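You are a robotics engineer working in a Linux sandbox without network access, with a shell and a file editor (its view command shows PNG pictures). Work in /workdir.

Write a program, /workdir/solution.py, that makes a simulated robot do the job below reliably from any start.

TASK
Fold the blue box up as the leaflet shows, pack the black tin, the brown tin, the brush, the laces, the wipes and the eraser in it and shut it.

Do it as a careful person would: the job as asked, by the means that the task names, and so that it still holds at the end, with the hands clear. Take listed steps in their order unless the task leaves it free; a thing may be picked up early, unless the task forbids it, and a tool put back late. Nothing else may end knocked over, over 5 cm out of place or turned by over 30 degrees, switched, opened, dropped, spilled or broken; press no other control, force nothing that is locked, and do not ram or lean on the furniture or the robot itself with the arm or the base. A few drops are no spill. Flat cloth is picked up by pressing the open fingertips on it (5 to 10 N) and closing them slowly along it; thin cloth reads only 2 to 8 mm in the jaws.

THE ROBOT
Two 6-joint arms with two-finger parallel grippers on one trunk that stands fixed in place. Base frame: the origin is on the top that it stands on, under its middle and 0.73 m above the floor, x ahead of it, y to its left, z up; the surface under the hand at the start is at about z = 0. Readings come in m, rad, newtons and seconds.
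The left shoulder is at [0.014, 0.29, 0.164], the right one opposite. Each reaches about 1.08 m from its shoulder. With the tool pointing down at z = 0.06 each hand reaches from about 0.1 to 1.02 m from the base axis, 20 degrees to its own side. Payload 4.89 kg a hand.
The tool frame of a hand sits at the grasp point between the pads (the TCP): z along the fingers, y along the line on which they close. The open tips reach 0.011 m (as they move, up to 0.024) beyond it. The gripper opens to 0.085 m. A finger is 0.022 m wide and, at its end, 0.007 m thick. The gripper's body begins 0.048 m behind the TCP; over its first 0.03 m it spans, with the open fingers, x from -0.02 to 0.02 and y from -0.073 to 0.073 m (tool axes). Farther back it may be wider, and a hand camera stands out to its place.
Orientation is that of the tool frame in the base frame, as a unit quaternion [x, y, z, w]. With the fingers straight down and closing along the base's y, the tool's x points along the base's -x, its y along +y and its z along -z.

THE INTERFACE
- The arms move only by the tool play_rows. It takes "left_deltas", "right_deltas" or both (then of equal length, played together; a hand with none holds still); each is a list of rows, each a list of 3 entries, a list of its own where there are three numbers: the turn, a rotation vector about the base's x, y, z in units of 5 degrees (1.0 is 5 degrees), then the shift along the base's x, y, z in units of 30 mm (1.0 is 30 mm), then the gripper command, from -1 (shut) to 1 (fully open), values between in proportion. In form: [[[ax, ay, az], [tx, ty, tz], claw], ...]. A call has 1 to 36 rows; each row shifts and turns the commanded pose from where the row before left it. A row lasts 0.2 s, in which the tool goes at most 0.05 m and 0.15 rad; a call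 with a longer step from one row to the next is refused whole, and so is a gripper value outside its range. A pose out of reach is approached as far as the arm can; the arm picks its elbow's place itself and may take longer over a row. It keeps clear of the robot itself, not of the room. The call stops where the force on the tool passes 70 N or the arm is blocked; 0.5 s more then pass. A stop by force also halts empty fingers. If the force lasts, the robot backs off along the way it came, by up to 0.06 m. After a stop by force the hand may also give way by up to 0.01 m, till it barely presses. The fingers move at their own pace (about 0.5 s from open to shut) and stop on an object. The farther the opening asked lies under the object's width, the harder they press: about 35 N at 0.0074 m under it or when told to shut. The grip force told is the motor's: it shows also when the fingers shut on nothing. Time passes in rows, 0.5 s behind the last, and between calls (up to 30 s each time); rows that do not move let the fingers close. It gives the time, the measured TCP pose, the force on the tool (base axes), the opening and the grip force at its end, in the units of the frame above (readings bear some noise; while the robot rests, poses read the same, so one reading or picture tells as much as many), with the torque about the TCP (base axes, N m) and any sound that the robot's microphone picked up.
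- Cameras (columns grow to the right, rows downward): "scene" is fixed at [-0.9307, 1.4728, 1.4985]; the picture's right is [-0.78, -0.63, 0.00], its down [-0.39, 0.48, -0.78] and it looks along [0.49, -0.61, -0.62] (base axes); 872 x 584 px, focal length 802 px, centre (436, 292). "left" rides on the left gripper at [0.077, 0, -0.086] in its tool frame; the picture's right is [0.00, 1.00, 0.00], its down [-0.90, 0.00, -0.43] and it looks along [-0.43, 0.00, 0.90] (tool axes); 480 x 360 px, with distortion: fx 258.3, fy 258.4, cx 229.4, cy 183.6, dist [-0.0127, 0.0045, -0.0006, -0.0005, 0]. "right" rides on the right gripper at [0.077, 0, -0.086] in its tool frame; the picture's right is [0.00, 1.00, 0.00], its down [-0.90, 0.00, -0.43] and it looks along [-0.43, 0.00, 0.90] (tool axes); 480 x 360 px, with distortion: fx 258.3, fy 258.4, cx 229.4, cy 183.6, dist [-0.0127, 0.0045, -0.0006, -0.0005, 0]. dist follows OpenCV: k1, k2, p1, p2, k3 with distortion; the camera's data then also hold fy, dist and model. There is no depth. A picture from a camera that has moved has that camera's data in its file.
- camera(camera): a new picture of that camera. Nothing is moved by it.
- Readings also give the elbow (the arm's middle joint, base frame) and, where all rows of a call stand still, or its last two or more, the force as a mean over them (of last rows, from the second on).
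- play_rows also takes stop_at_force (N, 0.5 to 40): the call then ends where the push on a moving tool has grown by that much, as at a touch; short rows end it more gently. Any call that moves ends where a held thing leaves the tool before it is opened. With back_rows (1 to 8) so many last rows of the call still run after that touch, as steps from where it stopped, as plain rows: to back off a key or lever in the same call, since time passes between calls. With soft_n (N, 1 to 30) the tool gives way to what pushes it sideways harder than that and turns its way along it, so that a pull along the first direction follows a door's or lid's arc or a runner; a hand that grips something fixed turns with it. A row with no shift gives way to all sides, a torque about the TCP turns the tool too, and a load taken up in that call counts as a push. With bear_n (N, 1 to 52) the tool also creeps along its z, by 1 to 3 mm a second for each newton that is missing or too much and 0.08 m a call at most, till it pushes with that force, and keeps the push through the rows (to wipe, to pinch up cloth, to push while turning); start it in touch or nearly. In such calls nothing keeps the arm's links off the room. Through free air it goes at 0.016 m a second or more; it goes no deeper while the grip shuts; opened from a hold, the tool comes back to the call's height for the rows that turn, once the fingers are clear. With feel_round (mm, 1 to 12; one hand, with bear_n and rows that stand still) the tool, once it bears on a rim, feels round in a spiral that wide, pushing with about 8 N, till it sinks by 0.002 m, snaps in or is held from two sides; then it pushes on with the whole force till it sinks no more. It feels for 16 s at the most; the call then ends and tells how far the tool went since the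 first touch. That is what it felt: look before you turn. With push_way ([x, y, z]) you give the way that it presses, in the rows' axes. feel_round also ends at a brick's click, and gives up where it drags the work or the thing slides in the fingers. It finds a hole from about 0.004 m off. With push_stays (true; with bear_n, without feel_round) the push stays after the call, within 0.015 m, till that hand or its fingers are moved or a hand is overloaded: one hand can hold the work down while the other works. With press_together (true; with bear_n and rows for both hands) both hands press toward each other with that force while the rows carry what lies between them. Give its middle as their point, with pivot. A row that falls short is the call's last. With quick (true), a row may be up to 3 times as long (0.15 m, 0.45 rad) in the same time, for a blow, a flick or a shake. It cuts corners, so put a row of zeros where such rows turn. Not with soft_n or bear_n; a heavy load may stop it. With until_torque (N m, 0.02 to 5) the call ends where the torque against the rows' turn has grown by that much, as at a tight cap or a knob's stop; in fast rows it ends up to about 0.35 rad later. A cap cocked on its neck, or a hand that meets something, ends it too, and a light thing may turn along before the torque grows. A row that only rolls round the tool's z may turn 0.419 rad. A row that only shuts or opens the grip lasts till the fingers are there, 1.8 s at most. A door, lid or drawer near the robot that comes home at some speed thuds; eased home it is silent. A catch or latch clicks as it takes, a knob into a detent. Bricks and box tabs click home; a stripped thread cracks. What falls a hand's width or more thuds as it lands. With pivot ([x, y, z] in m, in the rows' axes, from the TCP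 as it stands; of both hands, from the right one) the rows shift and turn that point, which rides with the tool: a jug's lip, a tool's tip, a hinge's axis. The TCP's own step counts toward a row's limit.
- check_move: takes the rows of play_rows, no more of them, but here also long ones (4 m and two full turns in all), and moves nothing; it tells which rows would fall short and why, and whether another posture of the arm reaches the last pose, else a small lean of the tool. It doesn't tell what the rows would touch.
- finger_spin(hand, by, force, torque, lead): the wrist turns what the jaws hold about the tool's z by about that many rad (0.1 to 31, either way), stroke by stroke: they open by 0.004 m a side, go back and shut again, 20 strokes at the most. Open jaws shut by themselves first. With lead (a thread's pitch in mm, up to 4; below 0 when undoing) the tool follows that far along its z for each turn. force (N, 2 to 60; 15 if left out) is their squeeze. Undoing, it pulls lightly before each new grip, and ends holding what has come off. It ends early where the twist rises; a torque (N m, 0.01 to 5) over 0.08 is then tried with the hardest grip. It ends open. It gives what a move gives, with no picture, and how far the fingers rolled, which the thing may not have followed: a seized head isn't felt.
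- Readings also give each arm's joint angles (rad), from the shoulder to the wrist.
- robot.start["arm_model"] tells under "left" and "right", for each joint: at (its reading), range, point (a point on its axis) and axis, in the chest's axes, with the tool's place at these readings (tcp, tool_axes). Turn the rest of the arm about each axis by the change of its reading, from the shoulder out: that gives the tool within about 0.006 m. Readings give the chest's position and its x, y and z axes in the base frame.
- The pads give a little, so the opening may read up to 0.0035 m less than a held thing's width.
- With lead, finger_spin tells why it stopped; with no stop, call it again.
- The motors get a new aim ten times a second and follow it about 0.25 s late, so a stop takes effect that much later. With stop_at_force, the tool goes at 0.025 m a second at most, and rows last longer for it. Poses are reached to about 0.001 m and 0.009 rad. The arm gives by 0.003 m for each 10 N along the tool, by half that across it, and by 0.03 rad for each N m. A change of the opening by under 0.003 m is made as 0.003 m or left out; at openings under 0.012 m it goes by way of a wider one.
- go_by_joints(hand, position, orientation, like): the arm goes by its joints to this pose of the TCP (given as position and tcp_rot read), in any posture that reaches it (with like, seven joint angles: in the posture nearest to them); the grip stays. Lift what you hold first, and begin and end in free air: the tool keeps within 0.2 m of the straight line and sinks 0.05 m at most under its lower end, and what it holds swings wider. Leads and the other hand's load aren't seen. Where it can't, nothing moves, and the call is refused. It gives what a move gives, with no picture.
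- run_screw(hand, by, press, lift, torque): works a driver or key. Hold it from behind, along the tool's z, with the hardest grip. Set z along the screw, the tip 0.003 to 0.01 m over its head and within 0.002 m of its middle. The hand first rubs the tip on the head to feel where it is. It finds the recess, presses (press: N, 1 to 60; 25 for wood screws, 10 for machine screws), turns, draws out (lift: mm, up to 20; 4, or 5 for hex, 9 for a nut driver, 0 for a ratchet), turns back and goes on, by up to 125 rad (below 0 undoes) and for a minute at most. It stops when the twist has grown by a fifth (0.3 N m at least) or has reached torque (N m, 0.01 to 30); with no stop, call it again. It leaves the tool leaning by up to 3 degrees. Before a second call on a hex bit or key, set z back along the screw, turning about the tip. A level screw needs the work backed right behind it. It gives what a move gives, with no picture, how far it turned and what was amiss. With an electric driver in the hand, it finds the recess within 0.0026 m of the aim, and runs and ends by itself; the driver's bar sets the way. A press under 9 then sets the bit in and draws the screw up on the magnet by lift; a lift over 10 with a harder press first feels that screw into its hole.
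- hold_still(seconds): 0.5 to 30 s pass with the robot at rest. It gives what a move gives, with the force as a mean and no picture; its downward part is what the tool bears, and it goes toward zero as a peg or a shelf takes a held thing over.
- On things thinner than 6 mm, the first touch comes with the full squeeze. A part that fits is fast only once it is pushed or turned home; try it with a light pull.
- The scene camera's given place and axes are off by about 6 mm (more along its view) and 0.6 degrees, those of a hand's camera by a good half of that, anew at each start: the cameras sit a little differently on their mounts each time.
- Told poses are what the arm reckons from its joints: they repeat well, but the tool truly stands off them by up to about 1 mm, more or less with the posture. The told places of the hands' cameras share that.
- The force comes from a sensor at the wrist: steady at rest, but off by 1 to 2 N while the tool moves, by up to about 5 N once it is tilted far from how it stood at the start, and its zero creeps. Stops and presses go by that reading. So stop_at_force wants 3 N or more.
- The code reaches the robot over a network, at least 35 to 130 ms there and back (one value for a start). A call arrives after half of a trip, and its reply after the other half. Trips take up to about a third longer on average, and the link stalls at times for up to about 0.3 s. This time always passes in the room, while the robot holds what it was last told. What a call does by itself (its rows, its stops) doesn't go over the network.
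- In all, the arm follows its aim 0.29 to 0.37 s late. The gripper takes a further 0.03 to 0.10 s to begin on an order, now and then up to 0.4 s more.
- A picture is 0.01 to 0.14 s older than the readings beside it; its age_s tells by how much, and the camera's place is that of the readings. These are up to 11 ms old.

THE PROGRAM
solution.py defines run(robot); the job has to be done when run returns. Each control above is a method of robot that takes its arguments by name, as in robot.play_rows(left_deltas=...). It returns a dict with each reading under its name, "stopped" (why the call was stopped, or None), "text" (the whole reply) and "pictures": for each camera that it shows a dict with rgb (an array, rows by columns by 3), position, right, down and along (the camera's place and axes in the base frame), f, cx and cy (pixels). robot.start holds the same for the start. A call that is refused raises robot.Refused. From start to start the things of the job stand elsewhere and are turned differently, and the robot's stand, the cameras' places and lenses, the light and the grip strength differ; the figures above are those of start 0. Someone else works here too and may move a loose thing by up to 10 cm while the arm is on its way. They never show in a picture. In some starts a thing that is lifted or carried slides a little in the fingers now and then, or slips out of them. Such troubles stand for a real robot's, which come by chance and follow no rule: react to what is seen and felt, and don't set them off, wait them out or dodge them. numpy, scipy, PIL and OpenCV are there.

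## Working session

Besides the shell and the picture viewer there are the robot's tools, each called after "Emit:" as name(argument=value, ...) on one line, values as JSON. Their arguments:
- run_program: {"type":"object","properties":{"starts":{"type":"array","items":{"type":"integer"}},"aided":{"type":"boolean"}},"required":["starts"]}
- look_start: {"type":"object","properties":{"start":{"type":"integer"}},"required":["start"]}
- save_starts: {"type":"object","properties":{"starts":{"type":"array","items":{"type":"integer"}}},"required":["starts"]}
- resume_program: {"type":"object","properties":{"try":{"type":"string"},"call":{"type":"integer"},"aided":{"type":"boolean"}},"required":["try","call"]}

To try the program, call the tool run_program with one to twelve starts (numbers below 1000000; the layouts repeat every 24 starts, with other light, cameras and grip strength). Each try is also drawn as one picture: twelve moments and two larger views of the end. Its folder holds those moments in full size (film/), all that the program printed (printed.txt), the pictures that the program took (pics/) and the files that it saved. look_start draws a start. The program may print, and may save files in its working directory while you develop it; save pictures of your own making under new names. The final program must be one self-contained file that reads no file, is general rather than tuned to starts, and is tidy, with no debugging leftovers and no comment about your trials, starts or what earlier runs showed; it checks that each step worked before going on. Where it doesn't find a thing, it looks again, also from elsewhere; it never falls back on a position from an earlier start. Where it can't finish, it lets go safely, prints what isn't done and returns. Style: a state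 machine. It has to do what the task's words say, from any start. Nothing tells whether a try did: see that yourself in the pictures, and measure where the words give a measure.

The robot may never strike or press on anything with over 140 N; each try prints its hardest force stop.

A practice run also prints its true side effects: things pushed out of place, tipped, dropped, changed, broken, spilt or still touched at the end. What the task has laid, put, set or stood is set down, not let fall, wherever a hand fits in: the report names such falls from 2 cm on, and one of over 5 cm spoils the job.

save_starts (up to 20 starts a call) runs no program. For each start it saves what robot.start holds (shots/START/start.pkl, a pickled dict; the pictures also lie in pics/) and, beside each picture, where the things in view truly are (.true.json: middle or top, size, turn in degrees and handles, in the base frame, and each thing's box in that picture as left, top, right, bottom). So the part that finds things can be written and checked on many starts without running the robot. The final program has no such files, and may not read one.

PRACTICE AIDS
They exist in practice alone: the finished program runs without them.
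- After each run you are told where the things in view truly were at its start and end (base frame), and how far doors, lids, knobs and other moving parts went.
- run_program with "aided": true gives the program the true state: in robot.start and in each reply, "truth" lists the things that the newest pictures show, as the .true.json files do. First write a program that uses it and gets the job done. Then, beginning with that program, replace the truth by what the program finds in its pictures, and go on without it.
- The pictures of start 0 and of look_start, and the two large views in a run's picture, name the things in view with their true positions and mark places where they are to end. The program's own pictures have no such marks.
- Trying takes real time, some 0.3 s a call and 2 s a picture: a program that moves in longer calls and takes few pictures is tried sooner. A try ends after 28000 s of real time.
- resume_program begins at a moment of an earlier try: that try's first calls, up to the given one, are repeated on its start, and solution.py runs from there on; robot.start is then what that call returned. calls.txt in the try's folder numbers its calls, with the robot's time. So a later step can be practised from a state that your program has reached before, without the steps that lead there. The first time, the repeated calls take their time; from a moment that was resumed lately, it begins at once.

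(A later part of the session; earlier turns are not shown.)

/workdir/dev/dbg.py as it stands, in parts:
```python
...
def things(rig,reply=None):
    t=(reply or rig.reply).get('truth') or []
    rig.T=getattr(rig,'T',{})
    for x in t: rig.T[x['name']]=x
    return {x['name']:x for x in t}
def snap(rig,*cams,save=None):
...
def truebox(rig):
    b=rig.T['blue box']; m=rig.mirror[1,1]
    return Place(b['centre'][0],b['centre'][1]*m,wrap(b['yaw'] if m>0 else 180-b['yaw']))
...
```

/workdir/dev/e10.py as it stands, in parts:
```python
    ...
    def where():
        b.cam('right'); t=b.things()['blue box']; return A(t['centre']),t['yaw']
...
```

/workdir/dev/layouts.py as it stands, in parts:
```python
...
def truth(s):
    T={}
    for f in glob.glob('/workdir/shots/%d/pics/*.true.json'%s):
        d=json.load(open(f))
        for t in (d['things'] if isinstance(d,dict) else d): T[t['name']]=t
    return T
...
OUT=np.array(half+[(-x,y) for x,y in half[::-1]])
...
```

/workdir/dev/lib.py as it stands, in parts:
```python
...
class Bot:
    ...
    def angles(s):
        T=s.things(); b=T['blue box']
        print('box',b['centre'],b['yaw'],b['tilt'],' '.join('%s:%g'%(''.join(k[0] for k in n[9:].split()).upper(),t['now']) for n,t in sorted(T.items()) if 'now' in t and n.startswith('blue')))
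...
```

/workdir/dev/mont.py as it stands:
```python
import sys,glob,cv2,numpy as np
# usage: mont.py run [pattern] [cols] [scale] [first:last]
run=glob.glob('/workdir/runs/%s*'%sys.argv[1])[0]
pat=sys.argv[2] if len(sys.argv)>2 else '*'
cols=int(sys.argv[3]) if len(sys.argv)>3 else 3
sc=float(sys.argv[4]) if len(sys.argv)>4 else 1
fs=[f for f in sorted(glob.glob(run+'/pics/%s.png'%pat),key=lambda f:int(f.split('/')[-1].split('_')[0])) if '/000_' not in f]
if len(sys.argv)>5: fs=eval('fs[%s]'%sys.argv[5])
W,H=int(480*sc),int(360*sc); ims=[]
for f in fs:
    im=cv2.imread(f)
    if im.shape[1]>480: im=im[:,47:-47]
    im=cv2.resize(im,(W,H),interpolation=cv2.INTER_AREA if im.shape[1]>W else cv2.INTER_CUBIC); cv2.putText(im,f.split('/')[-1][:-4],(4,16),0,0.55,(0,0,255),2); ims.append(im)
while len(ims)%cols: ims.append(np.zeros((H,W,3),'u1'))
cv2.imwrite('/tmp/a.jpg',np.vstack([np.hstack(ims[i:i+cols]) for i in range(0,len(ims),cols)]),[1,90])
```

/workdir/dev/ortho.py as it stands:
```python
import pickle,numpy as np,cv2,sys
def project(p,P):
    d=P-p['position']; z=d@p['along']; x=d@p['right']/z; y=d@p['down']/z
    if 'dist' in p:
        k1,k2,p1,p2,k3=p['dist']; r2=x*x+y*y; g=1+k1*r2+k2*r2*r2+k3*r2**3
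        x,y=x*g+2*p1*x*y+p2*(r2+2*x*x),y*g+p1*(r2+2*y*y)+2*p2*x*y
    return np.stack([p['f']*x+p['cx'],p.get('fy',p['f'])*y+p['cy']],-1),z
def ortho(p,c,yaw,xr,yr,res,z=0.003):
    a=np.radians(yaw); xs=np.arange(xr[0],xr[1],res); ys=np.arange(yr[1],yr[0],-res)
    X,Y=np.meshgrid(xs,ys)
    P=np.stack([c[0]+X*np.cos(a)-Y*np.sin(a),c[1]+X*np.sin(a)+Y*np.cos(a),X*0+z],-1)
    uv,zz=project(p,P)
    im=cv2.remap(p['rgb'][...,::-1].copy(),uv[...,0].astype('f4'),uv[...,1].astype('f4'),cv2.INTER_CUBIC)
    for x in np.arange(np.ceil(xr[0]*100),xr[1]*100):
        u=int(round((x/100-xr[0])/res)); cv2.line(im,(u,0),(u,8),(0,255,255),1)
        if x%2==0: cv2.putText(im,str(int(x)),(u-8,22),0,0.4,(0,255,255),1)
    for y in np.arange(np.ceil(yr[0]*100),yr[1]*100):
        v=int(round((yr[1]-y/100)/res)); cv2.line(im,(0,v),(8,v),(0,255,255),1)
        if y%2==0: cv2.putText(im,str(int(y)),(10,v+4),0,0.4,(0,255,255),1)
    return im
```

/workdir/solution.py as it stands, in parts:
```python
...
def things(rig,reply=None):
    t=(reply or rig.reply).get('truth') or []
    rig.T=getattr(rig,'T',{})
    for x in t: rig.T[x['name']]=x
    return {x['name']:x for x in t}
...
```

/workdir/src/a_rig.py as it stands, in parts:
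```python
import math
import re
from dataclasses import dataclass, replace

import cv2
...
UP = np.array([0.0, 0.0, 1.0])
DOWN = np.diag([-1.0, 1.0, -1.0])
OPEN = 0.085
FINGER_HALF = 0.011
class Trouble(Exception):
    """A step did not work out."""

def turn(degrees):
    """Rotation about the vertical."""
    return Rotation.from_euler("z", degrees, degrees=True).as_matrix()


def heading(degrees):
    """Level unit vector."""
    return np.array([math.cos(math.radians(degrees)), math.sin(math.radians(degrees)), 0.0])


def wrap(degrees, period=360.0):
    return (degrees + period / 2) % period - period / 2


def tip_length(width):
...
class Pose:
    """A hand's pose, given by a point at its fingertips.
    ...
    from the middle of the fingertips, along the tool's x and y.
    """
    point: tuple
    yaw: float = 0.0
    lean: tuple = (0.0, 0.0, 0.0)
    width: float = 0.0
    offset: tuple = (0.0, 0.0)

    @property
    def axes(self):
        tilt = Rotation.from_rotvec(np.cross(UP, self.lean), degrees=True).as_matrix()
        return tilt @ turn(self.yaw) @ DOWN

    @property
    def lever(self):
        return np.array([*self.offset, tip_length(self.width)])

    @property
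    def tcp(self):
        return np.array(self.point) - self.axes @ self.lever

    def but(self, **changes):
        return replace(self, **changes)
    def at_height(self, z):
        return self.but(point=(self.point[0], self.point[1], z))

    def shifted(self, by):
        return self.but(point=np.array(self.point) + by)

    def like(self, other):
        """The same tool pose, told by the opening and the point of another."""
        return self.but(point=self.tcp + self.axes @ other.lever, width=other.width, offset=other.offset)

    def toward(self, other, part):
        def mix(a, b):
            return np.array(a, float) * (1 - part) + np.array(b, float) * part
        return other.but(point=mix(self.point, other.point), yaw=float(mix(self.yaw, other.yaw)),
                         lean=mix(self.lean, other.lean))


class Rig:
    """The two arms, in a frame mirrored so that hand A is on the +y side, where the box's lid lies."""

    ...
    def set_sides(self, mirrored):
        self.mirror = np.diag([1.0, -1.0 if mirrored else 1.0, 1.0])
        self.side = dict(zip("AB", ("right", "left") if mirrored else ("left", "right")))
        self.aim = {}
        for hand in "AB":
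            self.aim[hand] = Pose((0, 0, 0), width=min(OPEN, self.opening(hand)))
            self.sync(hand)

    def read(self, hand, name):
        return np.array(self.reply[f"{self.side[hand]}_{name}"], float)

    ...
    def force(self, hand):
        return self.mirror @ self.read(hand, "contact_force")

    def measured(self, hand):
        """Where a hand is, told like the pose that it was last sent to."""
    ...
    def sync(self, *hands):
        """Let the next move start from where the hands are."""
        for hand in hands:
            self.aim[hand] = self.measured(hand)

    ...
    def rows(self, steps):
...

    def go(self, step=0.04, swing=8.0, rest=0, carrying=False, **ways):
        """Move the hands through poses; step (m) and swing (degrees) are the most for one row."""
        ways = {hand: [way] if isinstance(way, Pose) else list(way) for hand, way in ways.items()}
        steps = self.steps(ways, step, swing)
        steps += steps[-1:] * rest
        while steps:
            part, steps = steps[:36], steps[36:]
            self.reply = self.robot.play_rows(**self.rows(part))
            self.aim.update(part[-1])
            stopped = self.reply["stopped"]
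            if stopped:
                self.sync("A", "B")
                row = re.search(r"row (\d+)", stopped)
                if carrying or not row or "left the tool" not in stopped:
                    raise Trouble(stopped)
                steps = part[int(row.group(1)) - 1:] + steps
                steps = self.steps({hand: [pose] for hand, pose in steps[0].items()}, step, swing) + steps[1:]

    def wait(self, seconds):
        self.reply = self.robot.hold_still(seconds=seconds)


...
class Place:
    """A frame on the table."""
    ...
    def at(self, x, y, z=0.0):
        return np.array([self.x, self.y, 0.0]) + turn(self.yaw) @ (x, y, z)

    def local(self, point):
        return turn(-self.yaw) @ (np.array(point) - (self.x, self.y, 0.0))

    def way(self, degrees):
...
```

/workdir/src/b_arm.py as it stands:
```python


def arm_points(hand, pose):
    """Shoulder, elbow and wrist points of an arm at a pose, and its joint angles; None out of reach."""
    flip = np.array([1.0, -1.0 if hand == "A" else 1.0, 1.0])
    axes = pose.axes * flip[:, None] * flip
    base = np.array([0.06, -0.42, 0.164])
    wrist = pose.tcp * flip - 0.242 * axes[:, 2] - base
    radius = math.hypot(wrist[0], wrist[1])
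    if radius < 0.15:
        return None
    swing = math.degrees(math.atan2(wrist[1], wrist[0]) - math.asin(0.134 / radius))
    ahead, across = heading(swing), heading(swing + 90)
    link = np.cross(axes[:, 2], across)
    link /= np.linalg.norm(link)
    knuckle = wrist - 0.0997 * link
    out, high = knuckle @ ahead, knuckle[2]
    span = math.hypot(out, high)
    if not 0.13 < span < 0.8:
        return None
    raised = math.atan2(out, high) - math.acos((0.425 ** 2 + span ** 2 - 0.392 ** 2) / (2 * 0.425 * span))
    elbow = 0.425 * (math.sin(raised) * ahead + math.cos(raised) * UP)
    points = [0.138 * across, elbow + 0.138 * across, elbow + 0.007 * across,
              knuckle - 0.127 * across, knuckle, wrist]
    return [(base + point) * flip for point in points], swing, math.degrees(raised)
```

```bash
cd /workdir && cat > /tmp/o.py <<'E'
import sys,pickle; sys.path.insert(0,'dev')
from ortho import *
from layouts import OUT
out,T=pickle.load(open('runs/051_start17/survey.pkl','rb'))
b=T['blue box']
ims=[ortho(out[i]['pic'],b['centre'],b['yaw'],(-.18,.18),(-.22,.37),.0007) for i in (0,6)]
for im in ims:
    q=np.c_[(OUT[:,0]+.18)/.0007,(.37-OUT[:,1])/.0007]
    cv2.polylines(im,[np.int32(q*16)],True,(0,0,255),1,cv2.LINE_AA,4)
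cv2.imwrite('/tmp/a.jpg',np.hstack(ims))
E
python /tmp/o.py
```

```text
(no output)
```

View /tmp/a.jpg

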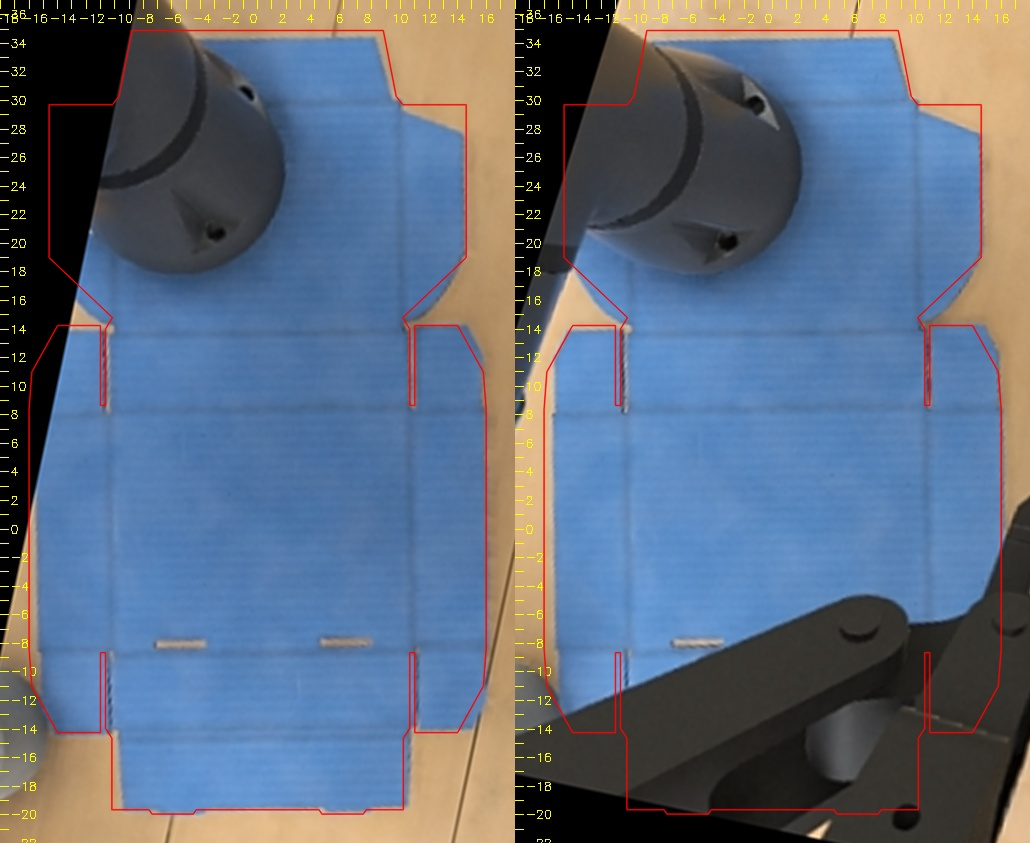

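```bash
cd /workdir && python - <<'E'
s=open('src/a_rig.py').read()
old=s[s.index('    def go(self'):s.index('    def wait(self')]
new='''    def go(self, step=0.04, swing=8.0, rest=0, guard=None, carrying=False, **ways):
        """Move the hands through poses.

        step (m) and swing (degrees) are the most for one row, rest is a number of still rows at the
        end, and guard a force at which the move ends with a Bump.
        """
        ways = {hand: [way] if isinstance(way, Pose) else list(way) for hand, way in ways.items()}
        steps = self.steps(ways, step, swing)
        steps += steps[-1:] * rest
        options = {"stop_at_force": guard} if guard else {}
        while steps:
            part, steps = steps[:36], steps[36:]
            self.reply = self.robot.play_rows(**self.rows(part), **options)
            self.aim.update(part[-1])
            stopped = self.reply["stopped"]
            if not stopped and "out of reach" in self.reply["text"]:
                stopped = "a pose was out of reach"
            if stopped:
                self.sync("A", "B")
                row = re.search(r"row (\\d+)", stopped)
                if "left the tool" not in stopped:
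                    raise (Bump if "force" in stopped else Trouble)(stopped)
                if carrying or not row:
                    raise Slip(stopped)
                steps = part[int(row.group(1)) - 1:] + steps
                steps = self.steps({hand: [pose] for hand, pose in steps[0].items()}, step, swing) + steps[1:]

    def allows(self, hand, way):
        """Whether the robot finds every pose along a way in reach."""
        steps = self.steps({hand: way}, 0.08, 30.0)
        steps = steps[::-math.ceil(len(steps) / 36)][::-1]
        try:
            return "fall short" not in self.robot.check_move(**self.rows(steps))["text"]
        except self.robot.Refused:
            return False

    def grip(self, hand, width, rest=2, **options):
        """Open or shut a hand where it is."""
        self.go(**{hand: self.aim[hand].opened(width)}, rest=rest, **options)

'''
s=s.replace(old,new)
s=s.replace('''def turn(degrees):''','''class Bump(Trouble):
    """A hand met something."""


class Slip(Trouble):
    """A held thing left the fingers."""


def turn(degrees):''')
s=s.replace('''    """Rotation about the vertical."""
    return Rotation.from_euler("z", degrees, degrees=True).as_matrix()
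''','''    """Rotation about the vertical."""
    c, s = arc(1.0, degrees)
    return np.array([[c, -s, 0.0], [s, c, 0.0], [0.0, 0.0, 1.0]])


def rotation(vector):
    """Rotation by a rotation vector in degrees."""
    return cv2.Rodrigues(np.radians(np.array(vector, float)))[0]


def arc(radius, degrees):
    return radius * math.cos(math.radians(degrees)), radius * math.sin(math.radians(degrees))
''')
s=s.replace('''np.array([math.cos(math.radians(degrees)), math.sin(math.radians(degrees)), 0.0])''','''np.array([*arc(1.0, degrees), 0.0])''')
s=s.replace('''    @property
    def axes(self):
        tilt = Rotation.from_rotvec(np.cross(UP, self.lean), degrees=True).as_matrix()
        return tilt @ turn(self.yaw) @ DOWN

    @property
    def lever''','''    @cached_property
    def axes(self):
        return rotation((-self.lean[1], self.lean[0], 0.0)) @ turn(self.yaw) @ DOWN

    @cached_property
    def lever''').replace('''    @property
    def tcp''','''    @cached_property
    def tcp''')
s=s.replace('''    def like(self, other):''','''    def backed(self, distance):
        return self.shifted(-distance * self.axes[:, 2])

    def opened(self, width):
        return self.like(self.but(width=width))

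    def like(self, other):''')
s=s.replace('''import math
import re
from dataclasses import dataclass, replace
''','''import itertools
import math
import re
from dataclasses import dataclass, field, replace
from functools import cached_property
''')
s=s.replace('''    def local(self, point):
        return turn(-self.yaw) @ (np.array(point) - (self.x, self.y, 0.0))
''','''    def local(self, points):
        return (np.array(points) - (self.x, self.y, 0.0)) @ turn(self.yaw)
''')
s+='''
    def toward(self, other, part):
        return Place(self.x + part * (other.x - self.x), self.y + part * (other.y - self.y),
                     self.yaw + part * (other.yaw - self.yaw))

    def apart(self, other, lever=0.15):
        """How far two frames differ, a turn counted at the end of a lever."""
        return math.hypot(self.x - other.x, self.y - other.y) + lever * math.radians(abs(self.yaw - other.yaw))
'''
open('src/a_rig.py','w').write(s)
E
cat > src/b_things.py <<'E'


# ---------------------------------------------------------------------------------------------
# The things. The box's frame lies in the middle of its floor, with y toward the lid.

CARD = 0.003
FLOOR_X, FLOOR_Y = 0.1065, 0.0865
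WALL = 0.0535
LID = 0.163


@dataclass(frozen=True)
class Panel:
    """A panel of the flat blank: it turns up about a hinge line, from which it lies toward out."""
    parent: str
    hinge: tuple
    out: float
    outline: tuple


def blank():
    def both(half):
        return tuple(half) + tuple((-x, y) for x, y in half[::-1])

    panels = {
        "floor": Panel("", (0, 0), 0, both([(0.1065, -0.0865), (0.1065, 0.0865)])),
        "front wall": Panel("floor", (0, -0.0865), -90, both([(0.1065, -0.1395), (0.1065, -0.0865)])),
        "wall top": Panel("front wall", (0, -0.1395), -90, both([(0.102, -0.1465), (0.102, -0.1395)])),
        "inner wall": Panel("wall top", (0, -0.1465), -90, both([
            (0.043, -0.1965), (0.045, -0.1995), (0.074, -0.1995), (0.076, -0.1965), (0.102, -0.1965),
            (0.102, -0.1465)])),
        "back wall": Panel("floor", (0, 0.0865), 90, both([(0.1065, 0.0865), (0.1065, 0.14)])),
        "lid": Panel("back wall", (0, 0.14), 90, both([(0.1016, 0.14), (0.1016, 0.303)])),
        "flap": Panel("lid", (0, 0.303), 90, both([(0.097, 0.303), (0.088, 0.349)])),
    }
    side = [(0.1065, -0.0835), (0.16, -0.0835), (0.16, 0.0835), (0.1065, 0.0835)]
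    ear = [(0.11, 0.0835), (0.158, 0.0835), (0.158, 0.125), (0.146, 0.1425), (0.11, 0.1425)]
    wing = [(0.1016, 0.147), (0.118, 0.154), (0.133, 0.168), (0.143, 0.186), (0.146, 0.205), (0.146, 0.281),
            (0.1016, 0.297)]
    for name, sx, out in (("far", 1, 0), ("near", -1, 180)):
        panels[f"{name} side"] = Panel("floor", (sx * 0.1065, 0), out, tuple((sx * x, y) for x, y in side))
        panels[f"{name} wing"] = Panel("lid", (sx * 0.1016, 0.235), out, tuple((sx * x, y) for x, y in wing))
        for end, sy in (("front", -1), ("back", 1)):
            panels[f"{name} {end} ear"] = Panel(f"{name} side", (sx * 0.134, sy * 0.0835), sy * 90,
                                                tuple((sx * x, sy * y) for x, y in ear))
    return panels


PANELS = blank()


@dataclass(frozen=True)
class Carton:
    """The box: where its floor lies, and how far each panel is turned up (degrees)."""
    place: Place
    angles: dict = field(default_factory=dict)

    def angle(self, name):
        return self.angles.get(name, 0.0)

    def bent(self, angles):
        return Carton(self.place, {**self.angles, **angles})

    def moved(self, place):
        return Carton(place, self.angles)

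    @cached_property
    def frames(self):
        """For each panel the rotation and the shift that take its flat coordinates into the room."""
        frames = {"floor": (turn(self.place.yaw), self.place.at(0, 0))}
        for name, panel in PANELS.items():
            if panel.parent:
                axes, origin = frames[panel.parent]
                bend = rotation(heading(panel.out - 90) * self.angle(name))
                hinge = np.array([*panel.hinge, CARD / 2])
                frames[name] = axes @ bend, origin + axes @ (hinge - bend @ hinge)
        return frames

    def corners(self, name, z=CARD / 2):
        axes, origin = self.frames[name]
        return np.array([(*xy, z) for xy in PANELS[name].outline]) @ axes.T + origin

    def rim(self):
        """Points along the edges of all panels."""
        points = []
        for name in PANELS:
            corners = self.corners(name)
            for a, b in zip(corners, np.roll(corners, 1, axis=0)):
                points.append(np.linspace(a, b, math.ceil(np.linalg.norm(b - a) / 0.02), endpoint=False))
        return np.concatenate(points)

    def distance(self, points):
        """How far points are from the nearest panel."""
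        gaps = []
        for name, (axes, origin) in self.frames.items():
            low, high = np.min(PANELS[name].outline, axis=0), np.max(PANELS[name].outline, axis=0)
            gaps.append(block_distance((points - origin) @ axes, (*low, 0.0), (*high, CARD)))
        return np.min(gaps, axis=0)


@dataclass(frozen=True)
class Kind:
    """A thing to pack: its size, its colour, its place in the box and whether it is taken by its ends."""
    length: float
    width: float
    height: float
    colour: str
    slot: tuple
    by_ends: bool = False

    @property
    def round(self):
        return self.length == self.width


KINDS = {
    "first tin": Kind(0.052, 0.052, 0.021, "tin", (0.009, 0.012)),
    "eraser": Kind(0.052, 0.030, 0.018, "white", (0.013, 0.059), by_ends=True),
    "second tin": Kind(0.052, 0.052, 0.021, "tin", (0.065, 0.026)),
    "laces": Kind(0.075, 0.030, 0.018, "red", (0.048, -0.036)),
    "wipes": Kind(0.066, 0.044, 0.020, "green", (-0.057, 0.033)),
    "brush": Kind(0.092, 0.032, 0.023, "wood", (-0.045, -0.035)),
}


def block_distance(points, low, high):
    beyond = np.maximum(np.array(low) - points, points - np.array(high))
    return np.linalg.norm(np.maximum(beyond, 0), axis=1) + np.minimum(beyond.max(axis=1), 0)


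def post_distance(points, x, y, radius, top):
    beyond = np.stack([np.hypot(points[:, 0] - x, points[:, 1] - y) - radius, points[:, 2] - top], axis=1)
    return np.linalg.norm(np.maximum(beyond, 0), axis=1) + np.minimum(beyond.max(axis=1), 0)


def item_distance(points, kind, place):
    if kind.round:
        return post_distance(points, place.x, place.y, kind.width / 2, kind.height)
    half = np.array([kind.length / 2, kind.width / 2, kind.height])
    return block_distance(place.local(points), -half, half)
E
cat > src/c_room.py <<'E'


# ---------------------------------------------------------------------------------------------
# Room to move. Hands and arms are covered with balls (rows of x, y, z, radius).

ARM_BASE = np.array([0.06, -0.42, 0.164])
LEAFLET_HALF, LEAFLET_DEPTH, LEAFLET_TOP = 0.21, 0.193, 0.265
HOME = {"A": Pose((0.27, 0.31, 0.24), -90.0), "B": Pose((0.28, -0.29, 0.2), 90.0)}


def other(hand):
    return "B" if hand == "A" else "A"


def hand_balls(pose):
    """The balls of a hand; the first four are its fingertips."""
    half = pose.width / 2
    balls = [(x, s * (half + 0.005), 0.005, 0.005) for x in (-0.007, 0.007) for s in (-1, 1)]
    for s in (-1, 1):
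        balls += [(x, s * (half + 0.0065), h, 0.007) for x in (-0.005, 0.005) for h in (0.014, 0.028)]
        balls += [(0, s * (0.9 * half + 0.016), 0.054, 0.016), (0, s * (0.25 * half + 0.042), 0.088, 0.021),
                  (0.08, s * 0.018, 0.122, 0.023)]
    balls += [(-0.04, 0, 0.12, 0.02), (0, 0, 0.11, 0.04), (0, 0, 0.16, 0.044), (0, 0, 0.21, 0.048)]
    balls = np.array(balls)
    local = balls[:, :3] * (1, 1, -1) + (0, 0, pose.lever[2])
    return np.c_[pose.tcp + local @ pose.axes.T, balls[:, 3]]


def arm_balls(hand, pose):
    """The balls of an arm (the first eight are its upper arm), and how well it reaches the pose (m)."""
    flip = np.array([1.0, -1.0 if hand == "A" else 1.0, 1.0])
    axes = pose.axes * flip[:, None] * flip
    wrist = pose.tcp * flip - 0.242 * axes[:, 2] - ARM_BASE
    radius = math.hypot(wrist[0], wrist[1])
    swing = math.degrees(math.atan2(wrist[1], wrist[0]) - math.asin(0.134 / max(radius, 0.135)))
    ahead, across = heading(swing), heading(swing + 90)
    link = (axes[:, 2] @ ahead) * UP - axes[2, 2] * ahead
    knuckle = wrist - 0.0997 * link / np.linalg.norm(link)
    out, high = knuckle @ ahead, knuckle[2]
    span = math.hypot(out, high)
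    raised = math.atan2(out, high) - math.acos(min(1.0, (0.425 ** 2 + span ** 2 - 0.392 ** 2) / (0.85 * span)))
    elbow = 0.425 * (math.sin(raised) * ahead + math.cos(raised) * UP)
    parts = np.linspace(0, 1, 8)[:, None]
    points = np.concatenate([0.138 * across + parts * elbow,
                             (elbow + 0.007 * across) * (1 - parts) + (knuckle - 0.127 * across) * parts,
                             [knuckle - 0.06 * across, knuckle, (knuckle + wrist) / 2, wrist]])
    radii = [0.06] + [0.052] * 6 + [0.06, 0.058] + [0.043] * 6 + [0.05] * 5
    roll = abs(pose.yaw * flip[1] - swing)
    reach = min(span - 0.15, 0.79 - span, radius - 0.19, ARM_BASE[0] + points[7, 0] + 0.26, (178 - roll) / 400)
    return np.c_[(ARM_BASE + points) * flip, radii], reach


def ball_gap(a, b):
    return float((np.linalg.norm(a[:, None, :3] - b[None, :, :3], axis=2) - a[:, None, 3] - b[None, :, 3]).min())


def robot_distance(points):
    """How far points are from the camera mast and from the arms' bases."""
    return np.min([post_distance(points, 0, 0, 0.05, 0.045), post_distance(points, 0, 0, 0.018, 2.0),
                   block_distance(points, (-0.13, -0.027, 0.09), (0.07, 0.027, 0.112)),
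                   post_distance(points, ARM_BASE[0], ARM_BASE[1], 0.075, 0.23),
                   post_distance(points, ARM_BASE[0], -ARM_BASE[1], 0.075, 0.23)], axis=0)


@dataclass(frozen=True)
class Room:
    """What stands on the table. The leaflet's frame lies on its foot line, with x pointing behind it."""
    leaflet: Place = None
    carton: Carton = None
    items: dict = field(default_factory=dict)

    def but(self, **changes):
        return replace(self, **changes)

    def without(self, name):
        return self.but(items={key: place for key, place in self.items.items() if key != name})

    def distance(self, points):
        """How far points are from the leaflet, the items and the box."""
        gaps = [np.full(len(points), 1.0)]
        if self.leaflet:
            u, v, z = self.leaflet.local(points).T
            face = (LEAFLET_DEPTH * z - LEAFLET_TOP * u) / math.hypot(LEAFLET_DEPTH, LEAFLET_TOP)
            beside = np.abs(v) - LEAFLET_HALF
            front = np.max([face, -u, z - LEAFLET_TOP, u - LEAFLET_DEPTH], axis=0)
            gaps.append(np.where((front > 0) & (beside > 0), np.hypot(front, beside), np.maximum(front, beside)))
        gaps += [item_distance(points, KINDS[name], place) for name, place in self.items.items()]
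        if self.carton:
            gaps.append(self.carton.distance(points))
        return np.min(gaps, axis=0)

    def gap(self, **poses):
        """The least clearance or reach to spare (m) with the hands at these poses."""
        gaps, bodies = [], []
        for hand, pose in poses.items():
            fingers = hand_balls(pose)
            arm, reach = arm_balls(hand, pose)
            moving = np.concatenate([fingers, arm[3:]])
            upper = fingers[fingers[:, 3] > 0.01]
            gaps += [reach, (upper[:, 2] - upper[:, 3]).min(), ball_gap(fingers, arm[:8]),
                     (np.minimum(robot_distance(moving[:, :3]), self.distance(moving[:, :3])) - moving[:, 3]).min()]
            bodies.append(np.concatenate([fingers, arm]))
        if len(bodies) == 2:
            gaps.append(ball_gap(*bodies) - 0.008)
        return float(min(gaps))

    def least_gap(self, moments, floor=-1.0):
        """The least gap over moments (each a dict of poses); it gives up below floor."""
        least = 1.0
        for poses in moments:
            least = min(least, self.gap(**poses))
            if least < floor:
                break
        return least

    def carton_gap(self, carton):
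        """Clearance of the box at a place. Card that lies flat passes under the robot's feet."""
        rim = carton.rim()
        gaps = np.r_[self.but(carton=None).distance(rim), robot_distance(rim[rim[:, 2] > 0.012])]
        return float(gaps.min())


def best_of(choices, gap_of, enough):
    """The first choice with enough clearance, or else the one with the most; gives (choice, gap)."""
    best, most = None, -1.0
    for choice in choices:
        gap = gap_of(choice, most)
        if gap > most:
            best, most = choice, gap
        if most >= enough:
            break
    return best, most
E
git init -q 2>/dev/null; rm -f src/b_arm.py.bak; mv src/b_arm.py dev/b_arm_old.py; cat > dev/build.py <<'E'
import glob,sys,types
def load(*extra):
    src=''.join(open(f).read() for f in sorted(glob.glob('/workdir/src/*.py')))+''.join(open('/workdir/dev/'+e).read() for e in extra)
    open('/tmp/built.py','w').write(src)
    m=types.ModuleType('sol'); sys.modules['sol']=m; exec(compile(src,'/tmp/built.py','exec'),m.__dict__); return m
if __name__=='__main__':
    load(*sys.argv[1:]); open('/workdir/solution.py','w').write(open('/tmp/built.py').read())
E
python - <<'E'
import sys,time; sys.path.insert(0,'dev')
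import build; S=build.load(); globals().update(S.__dict__)
r=Room(Place(.337,.265,5),Carton(Place(.2,0,0)),{})
t=time.time(); print(r.gap(**HOME)); print(time.time()-t)
for z,rad in((0,.255),(.03,.23),(.12,.195),(0,.2416)): print(z,rad,[round(arm_balls('B',Pose((.06+arc(rad,a)[0],-.42+arc(rad,a)[1],z),90))[1],3) for a in (0,30,60,90)])
E
```

```text
0.04380350676564421
0.003461122512817383
0 0.255 [0.005, 0.005, 0.005, 0.005]
0.03 0.23 [0.008, 0.008, 0.008, 0.008]
0.12 0.195 [0.005, 0.005, np.float64(-0.054), np.float64(-0.02)]
0 0.2416 [-0.006, -0.006, -0.006, -0.006]
```

```bash
cd /workdir && python - <<'E'
s=open('src/c_room.py').read()
s=s.replace('''def arm_balls(hand, pose):''','''def arm_swing(wrist):
    """The first joint's angle for a wrist point, told from arm B's base."""
    return math.degrees(math.atan2(wrist[1], wrist[0]) - math.asin(0.134 / max(math.hypot(*wrist[:2]), 0.135)))


def unwound(hand, pose):
    """The same pose, with the yaw that keeps the last joint nearest the middle of its range."""
    side = -1.0 if hand == "A" else 1.0
    swing = side * arm_swing((pose.tcp - 0.242 * pose.axes[:, 2]) * (1, side, 1) - ARM_BASE)
    return pose.but(yaw=swing + wrap(pose.yaw - swing))


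def arm_balls(hand, pose):''')
s=s.replace("swing = math.degrees(math.atan2(wrist[1], wrist[0]) - math.asin(0.134 / max(radius, 0.135)))\n    ahead","swing = arm_swing(wrist)\n    ahead")
s=s.replace('''    """What stands on the table. The leaflet's frame lies on its foot line, with x pointing behind it."""
''','''    """What stands on the table, and what hand B carries.

    The leaflet's frame lies on its foot line, with x pointing behind it. load is the carried item's
    kind and its turn against the hand.
    """
''').replace('''    items: dict = field(default_factory=dict)

    def but''','''    items: dict = field(default_factory=dict)
    load: tuple = None

    def but''')
s=s.replace('''            moving = np.concatenate([fingers, arm[3:]])
''','''            moving = np.concatenate([fingers, arm[3:]] + ([self.load_balls(pose)] if self.load and hand == "B" else []))
''')
s=s.replace('''    def gap(self, **poses):''','''    def load_balls(self, pose):
        kind, twist = self.load
        frame = Place(pose.point[0], pose.point[1], pose.yaw + twist)
        x, y = kind.length / 2 - 0.011, kind.width / 2 - 0.011
        return np.array([(*frame.at(i * x, j * y, pose.point[2]), 0.012) for i in (-1, 0, 1) for j in (-1, 1)])

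    def gap(self, **poses):''')
s+='''

def routes(hand, start, goal):
    """Ways from one pose to another: up, across (straight or through open room) and down."""
    low = max(start.point[2], goal.point[2])
    for z in [low] + [z for z in (0.1, 0.15, 0.22, 0.3, 0.36) if z > low + 0.01]:
        a, b = start.at_height(z), goal.at_height(z)
        yield [a, b, goal]
        yield [a, b.but(yaw=a.yaw, lean=a.lean), b, goal]
        yield [a, a.but(yaw=b.yaw, lean=b.lean), b, goal]
        for x, y in ((0.22, 0.12), (0.27, 0.24), (0.33, 0.33)):
            via = a.but(point=(x, y if hand == "A" else -y, z), lean=(0.0, 0.0, 0.0))
            yield [a, via, via.but(yaw=b.yaw), b, goal]


def sighting(hand, target, yaw, height, tilt=10.0, width=0.0):
    """A pose that holds the hand's camera at a height, with a target in the middle of its free view."""
    pose = Pose((0, 0, 0), yaw, heading(yaw) * tilt, width)
    eye = np.array([target[0], target[1], height]) - heading(yaw) * height * math.tan(math.radians(11 - tilt))
    return unwound(hand, pose.but(point=eye - pose.axes @ (np.array([0.077, 0.0, -0.086]) - pose.lever)))
'''
open('src/c_room.py','w').write(s)
E
cat > src/d_plans.py <<'E'


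# ---------------------------------------------------------------------------------------------
# The hands' poses for each piece of work, and the choice among their variants.

@dataclass(frozen=True)
class Grasp:
    """A way for hand B to hold an item: turned against it, and leaning about the closing axis."""
    kind: Kind
    twist: float
    lean: float = 0.0
    play: float = 0.024

    @property
    def span(self):
        return self.kind.width if self.kind.round or self.twist % 180 == 0 else self.kind.length

    @property
    def packs(self):
        """Whether an item held so can be set into its place in the box."""
        return self.lean == 0 and (self.kind.round or (self.twist % 180 != 0) == self.kind.by_ends)

    def pose(self, place):
        """The open hand round the item."""
        ahead, aside = arc(1.0, self.lean)
        z = max(self.kind.height - 0.004 - 0.008 * ahead, 0.003 + FINGER_HALF * abs(aside))
        way = place.way(self.twist)
        return unwound("B", Pose(place.at(0, 0, z) - 0.008 * aside * way, place.yaw + self.twist, way * self.lean,
                                 min(OPEN, self.span + self.play)))

    def gap(self, room, place, floor=-1.0):
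        pose = self.pose(place)
        poses = [pose, pose.backed(0.035), pose.backed(HOVER), pose.shifted(UP * 0.045)]
        return room.least_gap([{"B": p} for p in poses], floor)


HOVER = 0.075


def grasps(kind):
    """All ways to hold an item, the plainest first."""
    if kind.round:
        twists = range(0, 360, 30)
    else:
        twists = (0, 180, 90, 270) if kind.length < 0.07 else (0, 180)
    leans = [0] + [sign * lean for lean in (12, 24, 34, 42, 50, 56) for sign in (1, -1)]
    found = [Grasp(kind, twist, lean, play) for lean in leans for play in (0.024, 0.014) for twist in twists]
    return sorted(found, key=lambda grasp: not grasp.packs)
E
cat > src/f_cell.py <<'E'


# ---------------------------------------------------------------------------------------------
# Moving about.

class Cell:
    """The robot among the things on the table."""

    def __init__(self, robot):
        self.rig = Rig(robot)
        self.room = Room()

    def travel(self, hand, goal, make_way=True):
        """Take a hand through free air to a pose."""
        rig, room, rest = self.rig, self.room, other(hand)
        start = rig.aim[hand].like(goal)
        still = {rest: rig.aim[rest]}

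        def gap_of(way, floor):
            steps = rig.steps({hand: way}, 0.025, 12.0)
            return min(room.gap(**still), 1.0) if not steps else least(steps, floor)

        def least(steps, floor):
            gap = 1.0
            for step in steps[::3] + steps[1::3] + steps[2::3]:
                gap = min(gap, room.gap(beside=still, **step))
                if gap < floor:
                    break
            return gap

        enough = min(0.012, room.gap(beside=still, **{hand: start}), room.gap(**{hand: goal})) - 0.002
        ways = list(routes(hand, start, goal))
        for _ in range(4):
            way, gap = best_of(ways, gap_of, enough)
            if gap < min(enough - 0.004, 0.003):
                break
            if rig.allows(hand, way):
                rig.go(**{hand: way}, rest=1, carrying=bool(room.load) and hand == "B")
                return rig.sync(hand)
            ways = [w for w in ways if w is not way]
        if not make_way:
            raise Trouble(f"no free way for the {rig.side[hand]} hand")
        self.go_home(rest, make_way=False)
        self.travel(hand, goal, make_way=False)

    def go_home(self, hand, make_way=True):
        self.travel(hand, HOME[hand].but(width=self.rig.aim[hand].width), make_way)
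E
python - <<'E'
s=open('/workdir/src/c_room.py').read()
old=s[s.index('    def gap(self, **poses):'):s.index('    def least_gap')]
new='''    def gap(self, beside=None, **poses):
        """The least clearance or reach to spare (m) of hands at poses, with another hand beside them."""
        gaps, bodies = [], []
        for hand, pose in {**poses, **(beside or {})}.items():
            fingers = hand_balls(pose)
            arm, reach = arm_balls(hand, pose)
            bodies.append(np.concatenate([fingers, arm]))
            if hand in poses:
                load = [self.load_balls(pose)] if self.load and hand == "B" else []
                balls = np.concatenate([fingers, arm[3:], *load])
                upper = fingers[fingers[:, 3] > 0.01]
                near = np.minimum(robot_distance(balls[:, :3]), self.distance(balls[:, :3])) - balls[:, 3]
                gaps += [reach, near.min(), (upper[:, 2] - upper[:, 3]).min(), ball_gap(fingers, arm[:8])]
        if len(bodies) == 2:
            gaps.append(ball_gap(*bodies) - 0.008)
        return float(min(gaps))

'''
s=s.replace(old,new)
s=s.replace('''    def least_gap(self, moments, floor=-1.0):''','''    def least_gap(self, moments, floor=-1.0, beside=None):''').replace("least = min(least, self.gap(**poses))","least = min(least, self.gap(beside, **poses))")
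open('/workdir/src/c_room.py','w').write(s)
s=open('/workdir/src/f_cell.py').read()
old=s[s.index('            return min(room.gap(**still)'):s.index('        enough =')]
s=s.replace(old,'''            return room.least_gap(steps[::3] + steps[1::3] + steps[2::3], floor, still)

''').replace("room.gap(beside=still, **{hand: start})","room.gap(still, **{hand: start})")
open('/workdir/src/f_cell.py','w').write(s)
s=open('/workdir/dev/dbg.py').read()
s+='''
TN={'first tin':'black tin','second tin':'brown tin'}
def trueitems(rig):
    m=rig.mirror[1,1]; out={}
    for n in KINDS:
        t=rig.T.get(TN.get(n,n))
        if t: out[n]=Place(t['centre'][0],t['centre'][1]*m,0.0 if 'tin' in n else wrap(t['yaw']*m,180))
    return out
def trueleaflet(rig):
    t=rig.T.get('leaflet'); m=rig.mirror[1,1]
    if not t: return None
    p=Place(t['centre'][0],t['centre'][1]*m,wrap((t['yaw']+90)*m)); q=p.at(-0.0965,0)
    return Place(q[0],q[1],p.yaw)
'''
s=s.replace("    for x in t: rig.T[x['name']]=x\n    return {x['name']:x for x in t}","    t=[x for x in t if x['name']!='leaflet' or abs(x['centre'][1])<.6]\n    for x in t: rig.T[x['name']]=x\n    return {x['name']:x for x in t}")
open('/workdir/dev/dbg.py','w').write(s)
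E
cat > dev/s2.py <<'E'
VIEWS=[('A',(.13,.2),-90,.40,10),('B',(.2,-.15),90,.42,10),('A',(.27,.17),-180,.44,5),('B',(.25,-.38),90,.46,20),('A',None,0,0,0),('B',(.15,.1),0,.42,25),('B',(.2,.05),180,.40,0)]
def run(robot):
    cell=Cell(robot); rig=cell.rig; out=[]
    def shoot(h,tag):
        r=robot.camera(camera=rig.side[h]); q=rig.reply
        out.append(dict(tag=tag,hand=h,side=rig.side[h],pic=dict(r['pictures'][rig.side[h]]),truth=r.get('truth'),pos=q[rig.side[h]+'_position'],rot=q[rig.side[h]+'_tcp_rot'],width=q[rig.side[h]+'_grip_width'])); things(rig,r)
    things(rig)
    rig.go(**{h:rig.aim[h].at_height(0.38) for h in 'AB'})
    rig.go(A=sighting('A',(.22,.2),0,.52,22),B=sighting('B',(.22,-.2),0,.52,22),rest=1)
    for h in 'AB': shoot(h,'first')
    rig.set_sides(rig.T['blue box']['centre'][1]<0); rig.aim={h:p.opened(0) for h,p in rig.aim.items()}
    try:
        cell.room=Room(trueleaflet(rig),Carton(truebox(rig)),{})
        for h,t,yaw,z,tilt in VIEWS:
            if t is None: cell.travel(h,Pose((.33,.42,.32),-45)); continue
            cell.travel(h,sighting(h,t,yaw,z,tilt)); shoot(h,'survey')
        cell.room=Room(trueleaflet(rig),Carton(truebox(rig)),trueitems(rig))
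        for n,p in cell.room.items.items():
            g,gap=best_of(grasps(KINDS[n]),lambda g,f:g.gap(cell.room.without(n),p,f),0.008)
            if gap<0.006: print(n,p,g.twist,g.lean,'gap',gap); continue
            cell.travel('B',g.pose(p).backed(HOVER)); shoot('B',n)
        if LEAF and cell.room.leaflet:
            l=cell.room.leaflet; p=Pose(l.at(0.05,-0.1,0.12),90)
            cell.travel('B',p)
            try: rig.go(B=p.at_height(0.04),guard=4)
            except Trouble as e: print(e)
            print(rig.measured('B').point,l.local(rig.measured('B').point),rig.force('B')); rig.go(B=p)
    except Trouble as e: print('TROUBLE',e,rig.aim)
    pickle.dump((out,rig.T),open('survey.pkl','wb'))
LEAF=1
E
cat > dev/fake.py <<'E'
import numpy as np
from scipy.spatial.transform import Rotation as R
class Fake:
    """kinematic stand-in"""
    class Refused(Exception): pass
    def __init__(s,T):
        s.T=T; s.p={'left':np.array([.5,.15,.3]),'right':np.array([.49,-.27,.3])}; s.r={k:R.from_quat([0,1,0,0]) for k in s.p}; s.w={k:.085 for k in s.p}; s.yaw={k:0. for k in s.p}; s.n=0; s.calls=0
        s.start=s.rep()
    def rep(s):
        d=dict(stopped=None,text='',truth=s.T,heard='')
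        for k in s.p:
            d.update({k+'_position':s.p[k].copy(),k+'_tcp_rot':s.r[k].as_quat(),k+'_grip_width':s.w[k],k+'_contact_force':np.zeros(3),k+'_joint angles':[0,0,0,0,0,0,s.yaw[k]*(1 if k=='left' else -1)]})
        return d
    def play_rows(s,left_deltas=None,right_deltas=None,**kw):
        s.calls+=1; s.n+=len(left_deltas or right_deltas)
        for k,rows in(('left',left_deltas),('right',right_deltas)):
            for a,t,c in rows or []:
                assert np.linalg.norm(a)*5<=8.594 and np.linalg.norm(t)*.03<=.05,(a,t)
                s.p[k]=s.p[k]+np.array(t)*.03; s.r[k]=R.from_rotvec(np.array(a)*5,degrees=True)*s.r[k]; s.w[k]=(c+1)/2*.085; s.yaw[k]+=np.radians(a[2]*5)*(-1 if k=='left' else 1)*(-1 if k=='left' else 1)*(1)
        return s.rep()
    def check_move(s,**k): return dict(text='every row is in reach')
    def hold_still(s,seconds): return s.rep()
    def camera(s,camera): return dict(pictures={camera:{}},truth=s.T)
E
grep -n "rough" src/a_rig.py; python - <<'E'
import pickle
out,T=pickle.load(open('/workdir/runs/051_start17/survey.pkl','rb'))
E
```

```text
144:        rough = math.degrees(joints[0] - joints[6]) * (1 if hand == "B" else -1)
145:        yaw = rough + wrap(-math.degrees(math.atan2(flat[1, 0], flat[0, 0])) - rough)
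182:        """Move the hands through poses.
```

```bash
cd /workdir && cat > /tmp/t.py <<'E'
import sys,time,os; sys.path.insert(0,'/workdir/dev'); os.chdir('/tmp')
import build,fake; from layouts import truth
S=build.load('dbg.py','s2.py'); S.LEAF=0
for s in range(24):
    T=truth(s); r=fake.Fake(list(T.values())); t=time.time()
    S.run(r); print(s,'rows',r.n,'calls',r.calls,'%.1fs'%(time.time()-t))
E
python /tmp/t.py 2>&1 | cut -c1-330
```

```text
0 rows 256 calls 15 0.5s
1 rows 248 calls 15 0.4s
2 rows 259 calls 15 0.4s
3 rows 224 calls 13 0.3s
4 rows 281 calls 15 0.3s
5 rows 249 calls 15 0.3s
brush Place(x=0.126, y=np.float64(-0.299), yaw=np.float64(-20.0)) 0 56 gap -0.007911431902948858
6 rows 244 calls 14 0.4s
7 rows 223 calls 15 0.3s
8 rows 239 calls 15 0.3s
9 rows 242 calls 14 0.3s
10 rows 236 calls 15 0.4s
11 rows 252 calls 15 0.4s
laces Place(x=0.094, y=np.float64(-0.055), yaw=np.float64(54.0)) 0 -24 gap 0.00549083400947872
12 rows 216 calls 13 0.5s
13 rows 221 calls 14 0.3s
14 rows 212 calls 14 0.4s
15 rows 249 calls 15 0.6s
16 rows 206 calls 13 0.3s
17 rows 283 calls 16 0.7s
18 rows 288 calls 15 0.8s
19 rows 285 calls 14 0.5s
20 rows 219 calls 15 0.4s
21 rows 245 calls 15 0.6s
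22 rows 185 calls 12 0.3s
23 rows 222 calls 15 0.5s
```

```bash
cd /workdir && python dev/build.py dbg.py s2.py
```

```text
(no output)
```

Emit:
run_program(starts=[6], aided=true)

```text
start 6: the program ran to its end; ended at 70 s after 43 calls; force stops 0; side effects: none; picture: runs/052_start6/film.png
truly, at the start (base frame, m): blue box middle [0.156, 0.175, 0.002], turned -1.0 degrees; black tin middle [0.035, -0.136, 0.011], turned -90.0 degrees; brown tin middle [0.24, -0.32, 0.011], turned -28.0 degrees; brush middle [0.126, -0.299, 0.012], turned -20.0 degrees; laces middle [0.365, -0.105, 0.009], turned -35.0 degrees; wipes middle [0.175, -0.162, 0.01], turned -161.0 degrees; eraser middle [0.269, -0.21, 0.009], turned 75.0 degrees; leaflet middle [0.434, 0.273, 0.133], turned -85.0 degrees; blue box right side middle [0.289, 0.172, 0.002], turned to 0.0 degrees (shut 90.0, open 0.0); leaflet middle [0.644, -0.88, 0.133], turned -90.0 degrees
truly, at the end (base frame, m): blue box middle [0.156, 0.175, 0.002], turned -1.0 degrees; black tin middle [0.035, -0.136, 0.011], turned -90.0 degrees; blue box inside top [0.156, 0.177, 0.003], turned -1.0 degrees; brown tin middle [0.24, -0.32, 0.011], turned -28.0 degrees; brush middle [0.126, -0.299, 0.012], turned -20.0 degrees; laces middle [0.365, -0.105, 0.009], turned -35.0 degrees; wipes middle [0.175, -0.162, 0.01], turned -161.0 degrees; eraser middle [0.269, -0.21, 0.009], turned 75.0 degrees; leaflet middle [0.435, 0.272, 0.133], turned -85.0 degrees; blue box right side middle [0.289, 0.172, 0.002], turned to 0.0 degrees (shut 90.0, open 0.0); blue box right back ear middle [0.291, 0.284, 0.002], turned to 0.0 degrees (shut 90.0, open 0.0); blue box right front ear middle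 [0.286, 0.059, 0.002], turned to -0.0 degrees (shut 90.0, open 0.0); blue box right lid wing middle [0.284, 0.397, 0.002], turned to 0.0 degrees (shut 90.0, open 0.0); blue box back wall middle [0.159, 0.288, 0.002], turned to -0.0 degrees (shut 90.0, open 0.0); blue box front wall middle [0.153, 0.062, 0.002], turned to -0.0 degrees (shut 90.0, open 0.0); blue box wall top middle [0.153, 0.032, 0.002], turned to -0.0 degrees (shut 90.0, open 0.0)
truly, parts that move: blue box right side turns from 90 (shut) to 0 (open) degrees: 0 at the start, 0 to 0 on the way, 0 at the end; blue box right back ear turns from 90 (shut) to 0 (open) degrees: 0 at the start, 0 to 0 on the way, 0 at the end; blue box right front ear turns from 90 (shut) to 0 (open) degrees: -0 at the start, -0 to -0 on the way, -0 at the end; blue box front wall turns from 90 (shut) to 0 (open) degrees: -0 at the start, -0 to -0 on the way, -0 at the end; blue box left side turns from 90 (shut) to 0 (open) degrees: 0 at the start, 0 to 0 on the way, 0 at the end; blue box wall top turns from 90 (shut) to 0 (open) degrees: -0 at the start, -0 to -0 on the way, -0 at the end; blue box left front ear turns from 90 (shut) to 0 (open) degrees: -0 at the start, -0 to -0 on the way, -0 at the end; blue box back wall turns from 90 (shut) to 0 (open) degrees: -0 at the start, -0 to -0 on the way, -0 at the end
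brush Place(x=0.126, y=np.float64(-0.299), yaw=np.float64(-20.0)) 0 56 gap -0.007911431902948858
stopped in row 1 (right hand): the force on the tool changed by as much as was asked; the commanded pose now lies on the row's line, as far along as the tool got
[0.3968 0.1697 0.113 ] [ 0.0504 -0.0997  0.113 ] [ 0.5 -0.5 -0.2]
```

```bash
cd /workdir && python dev/mont.py 052 '0*_[lr]*' 4 0.9
```

```text
(no output)
```

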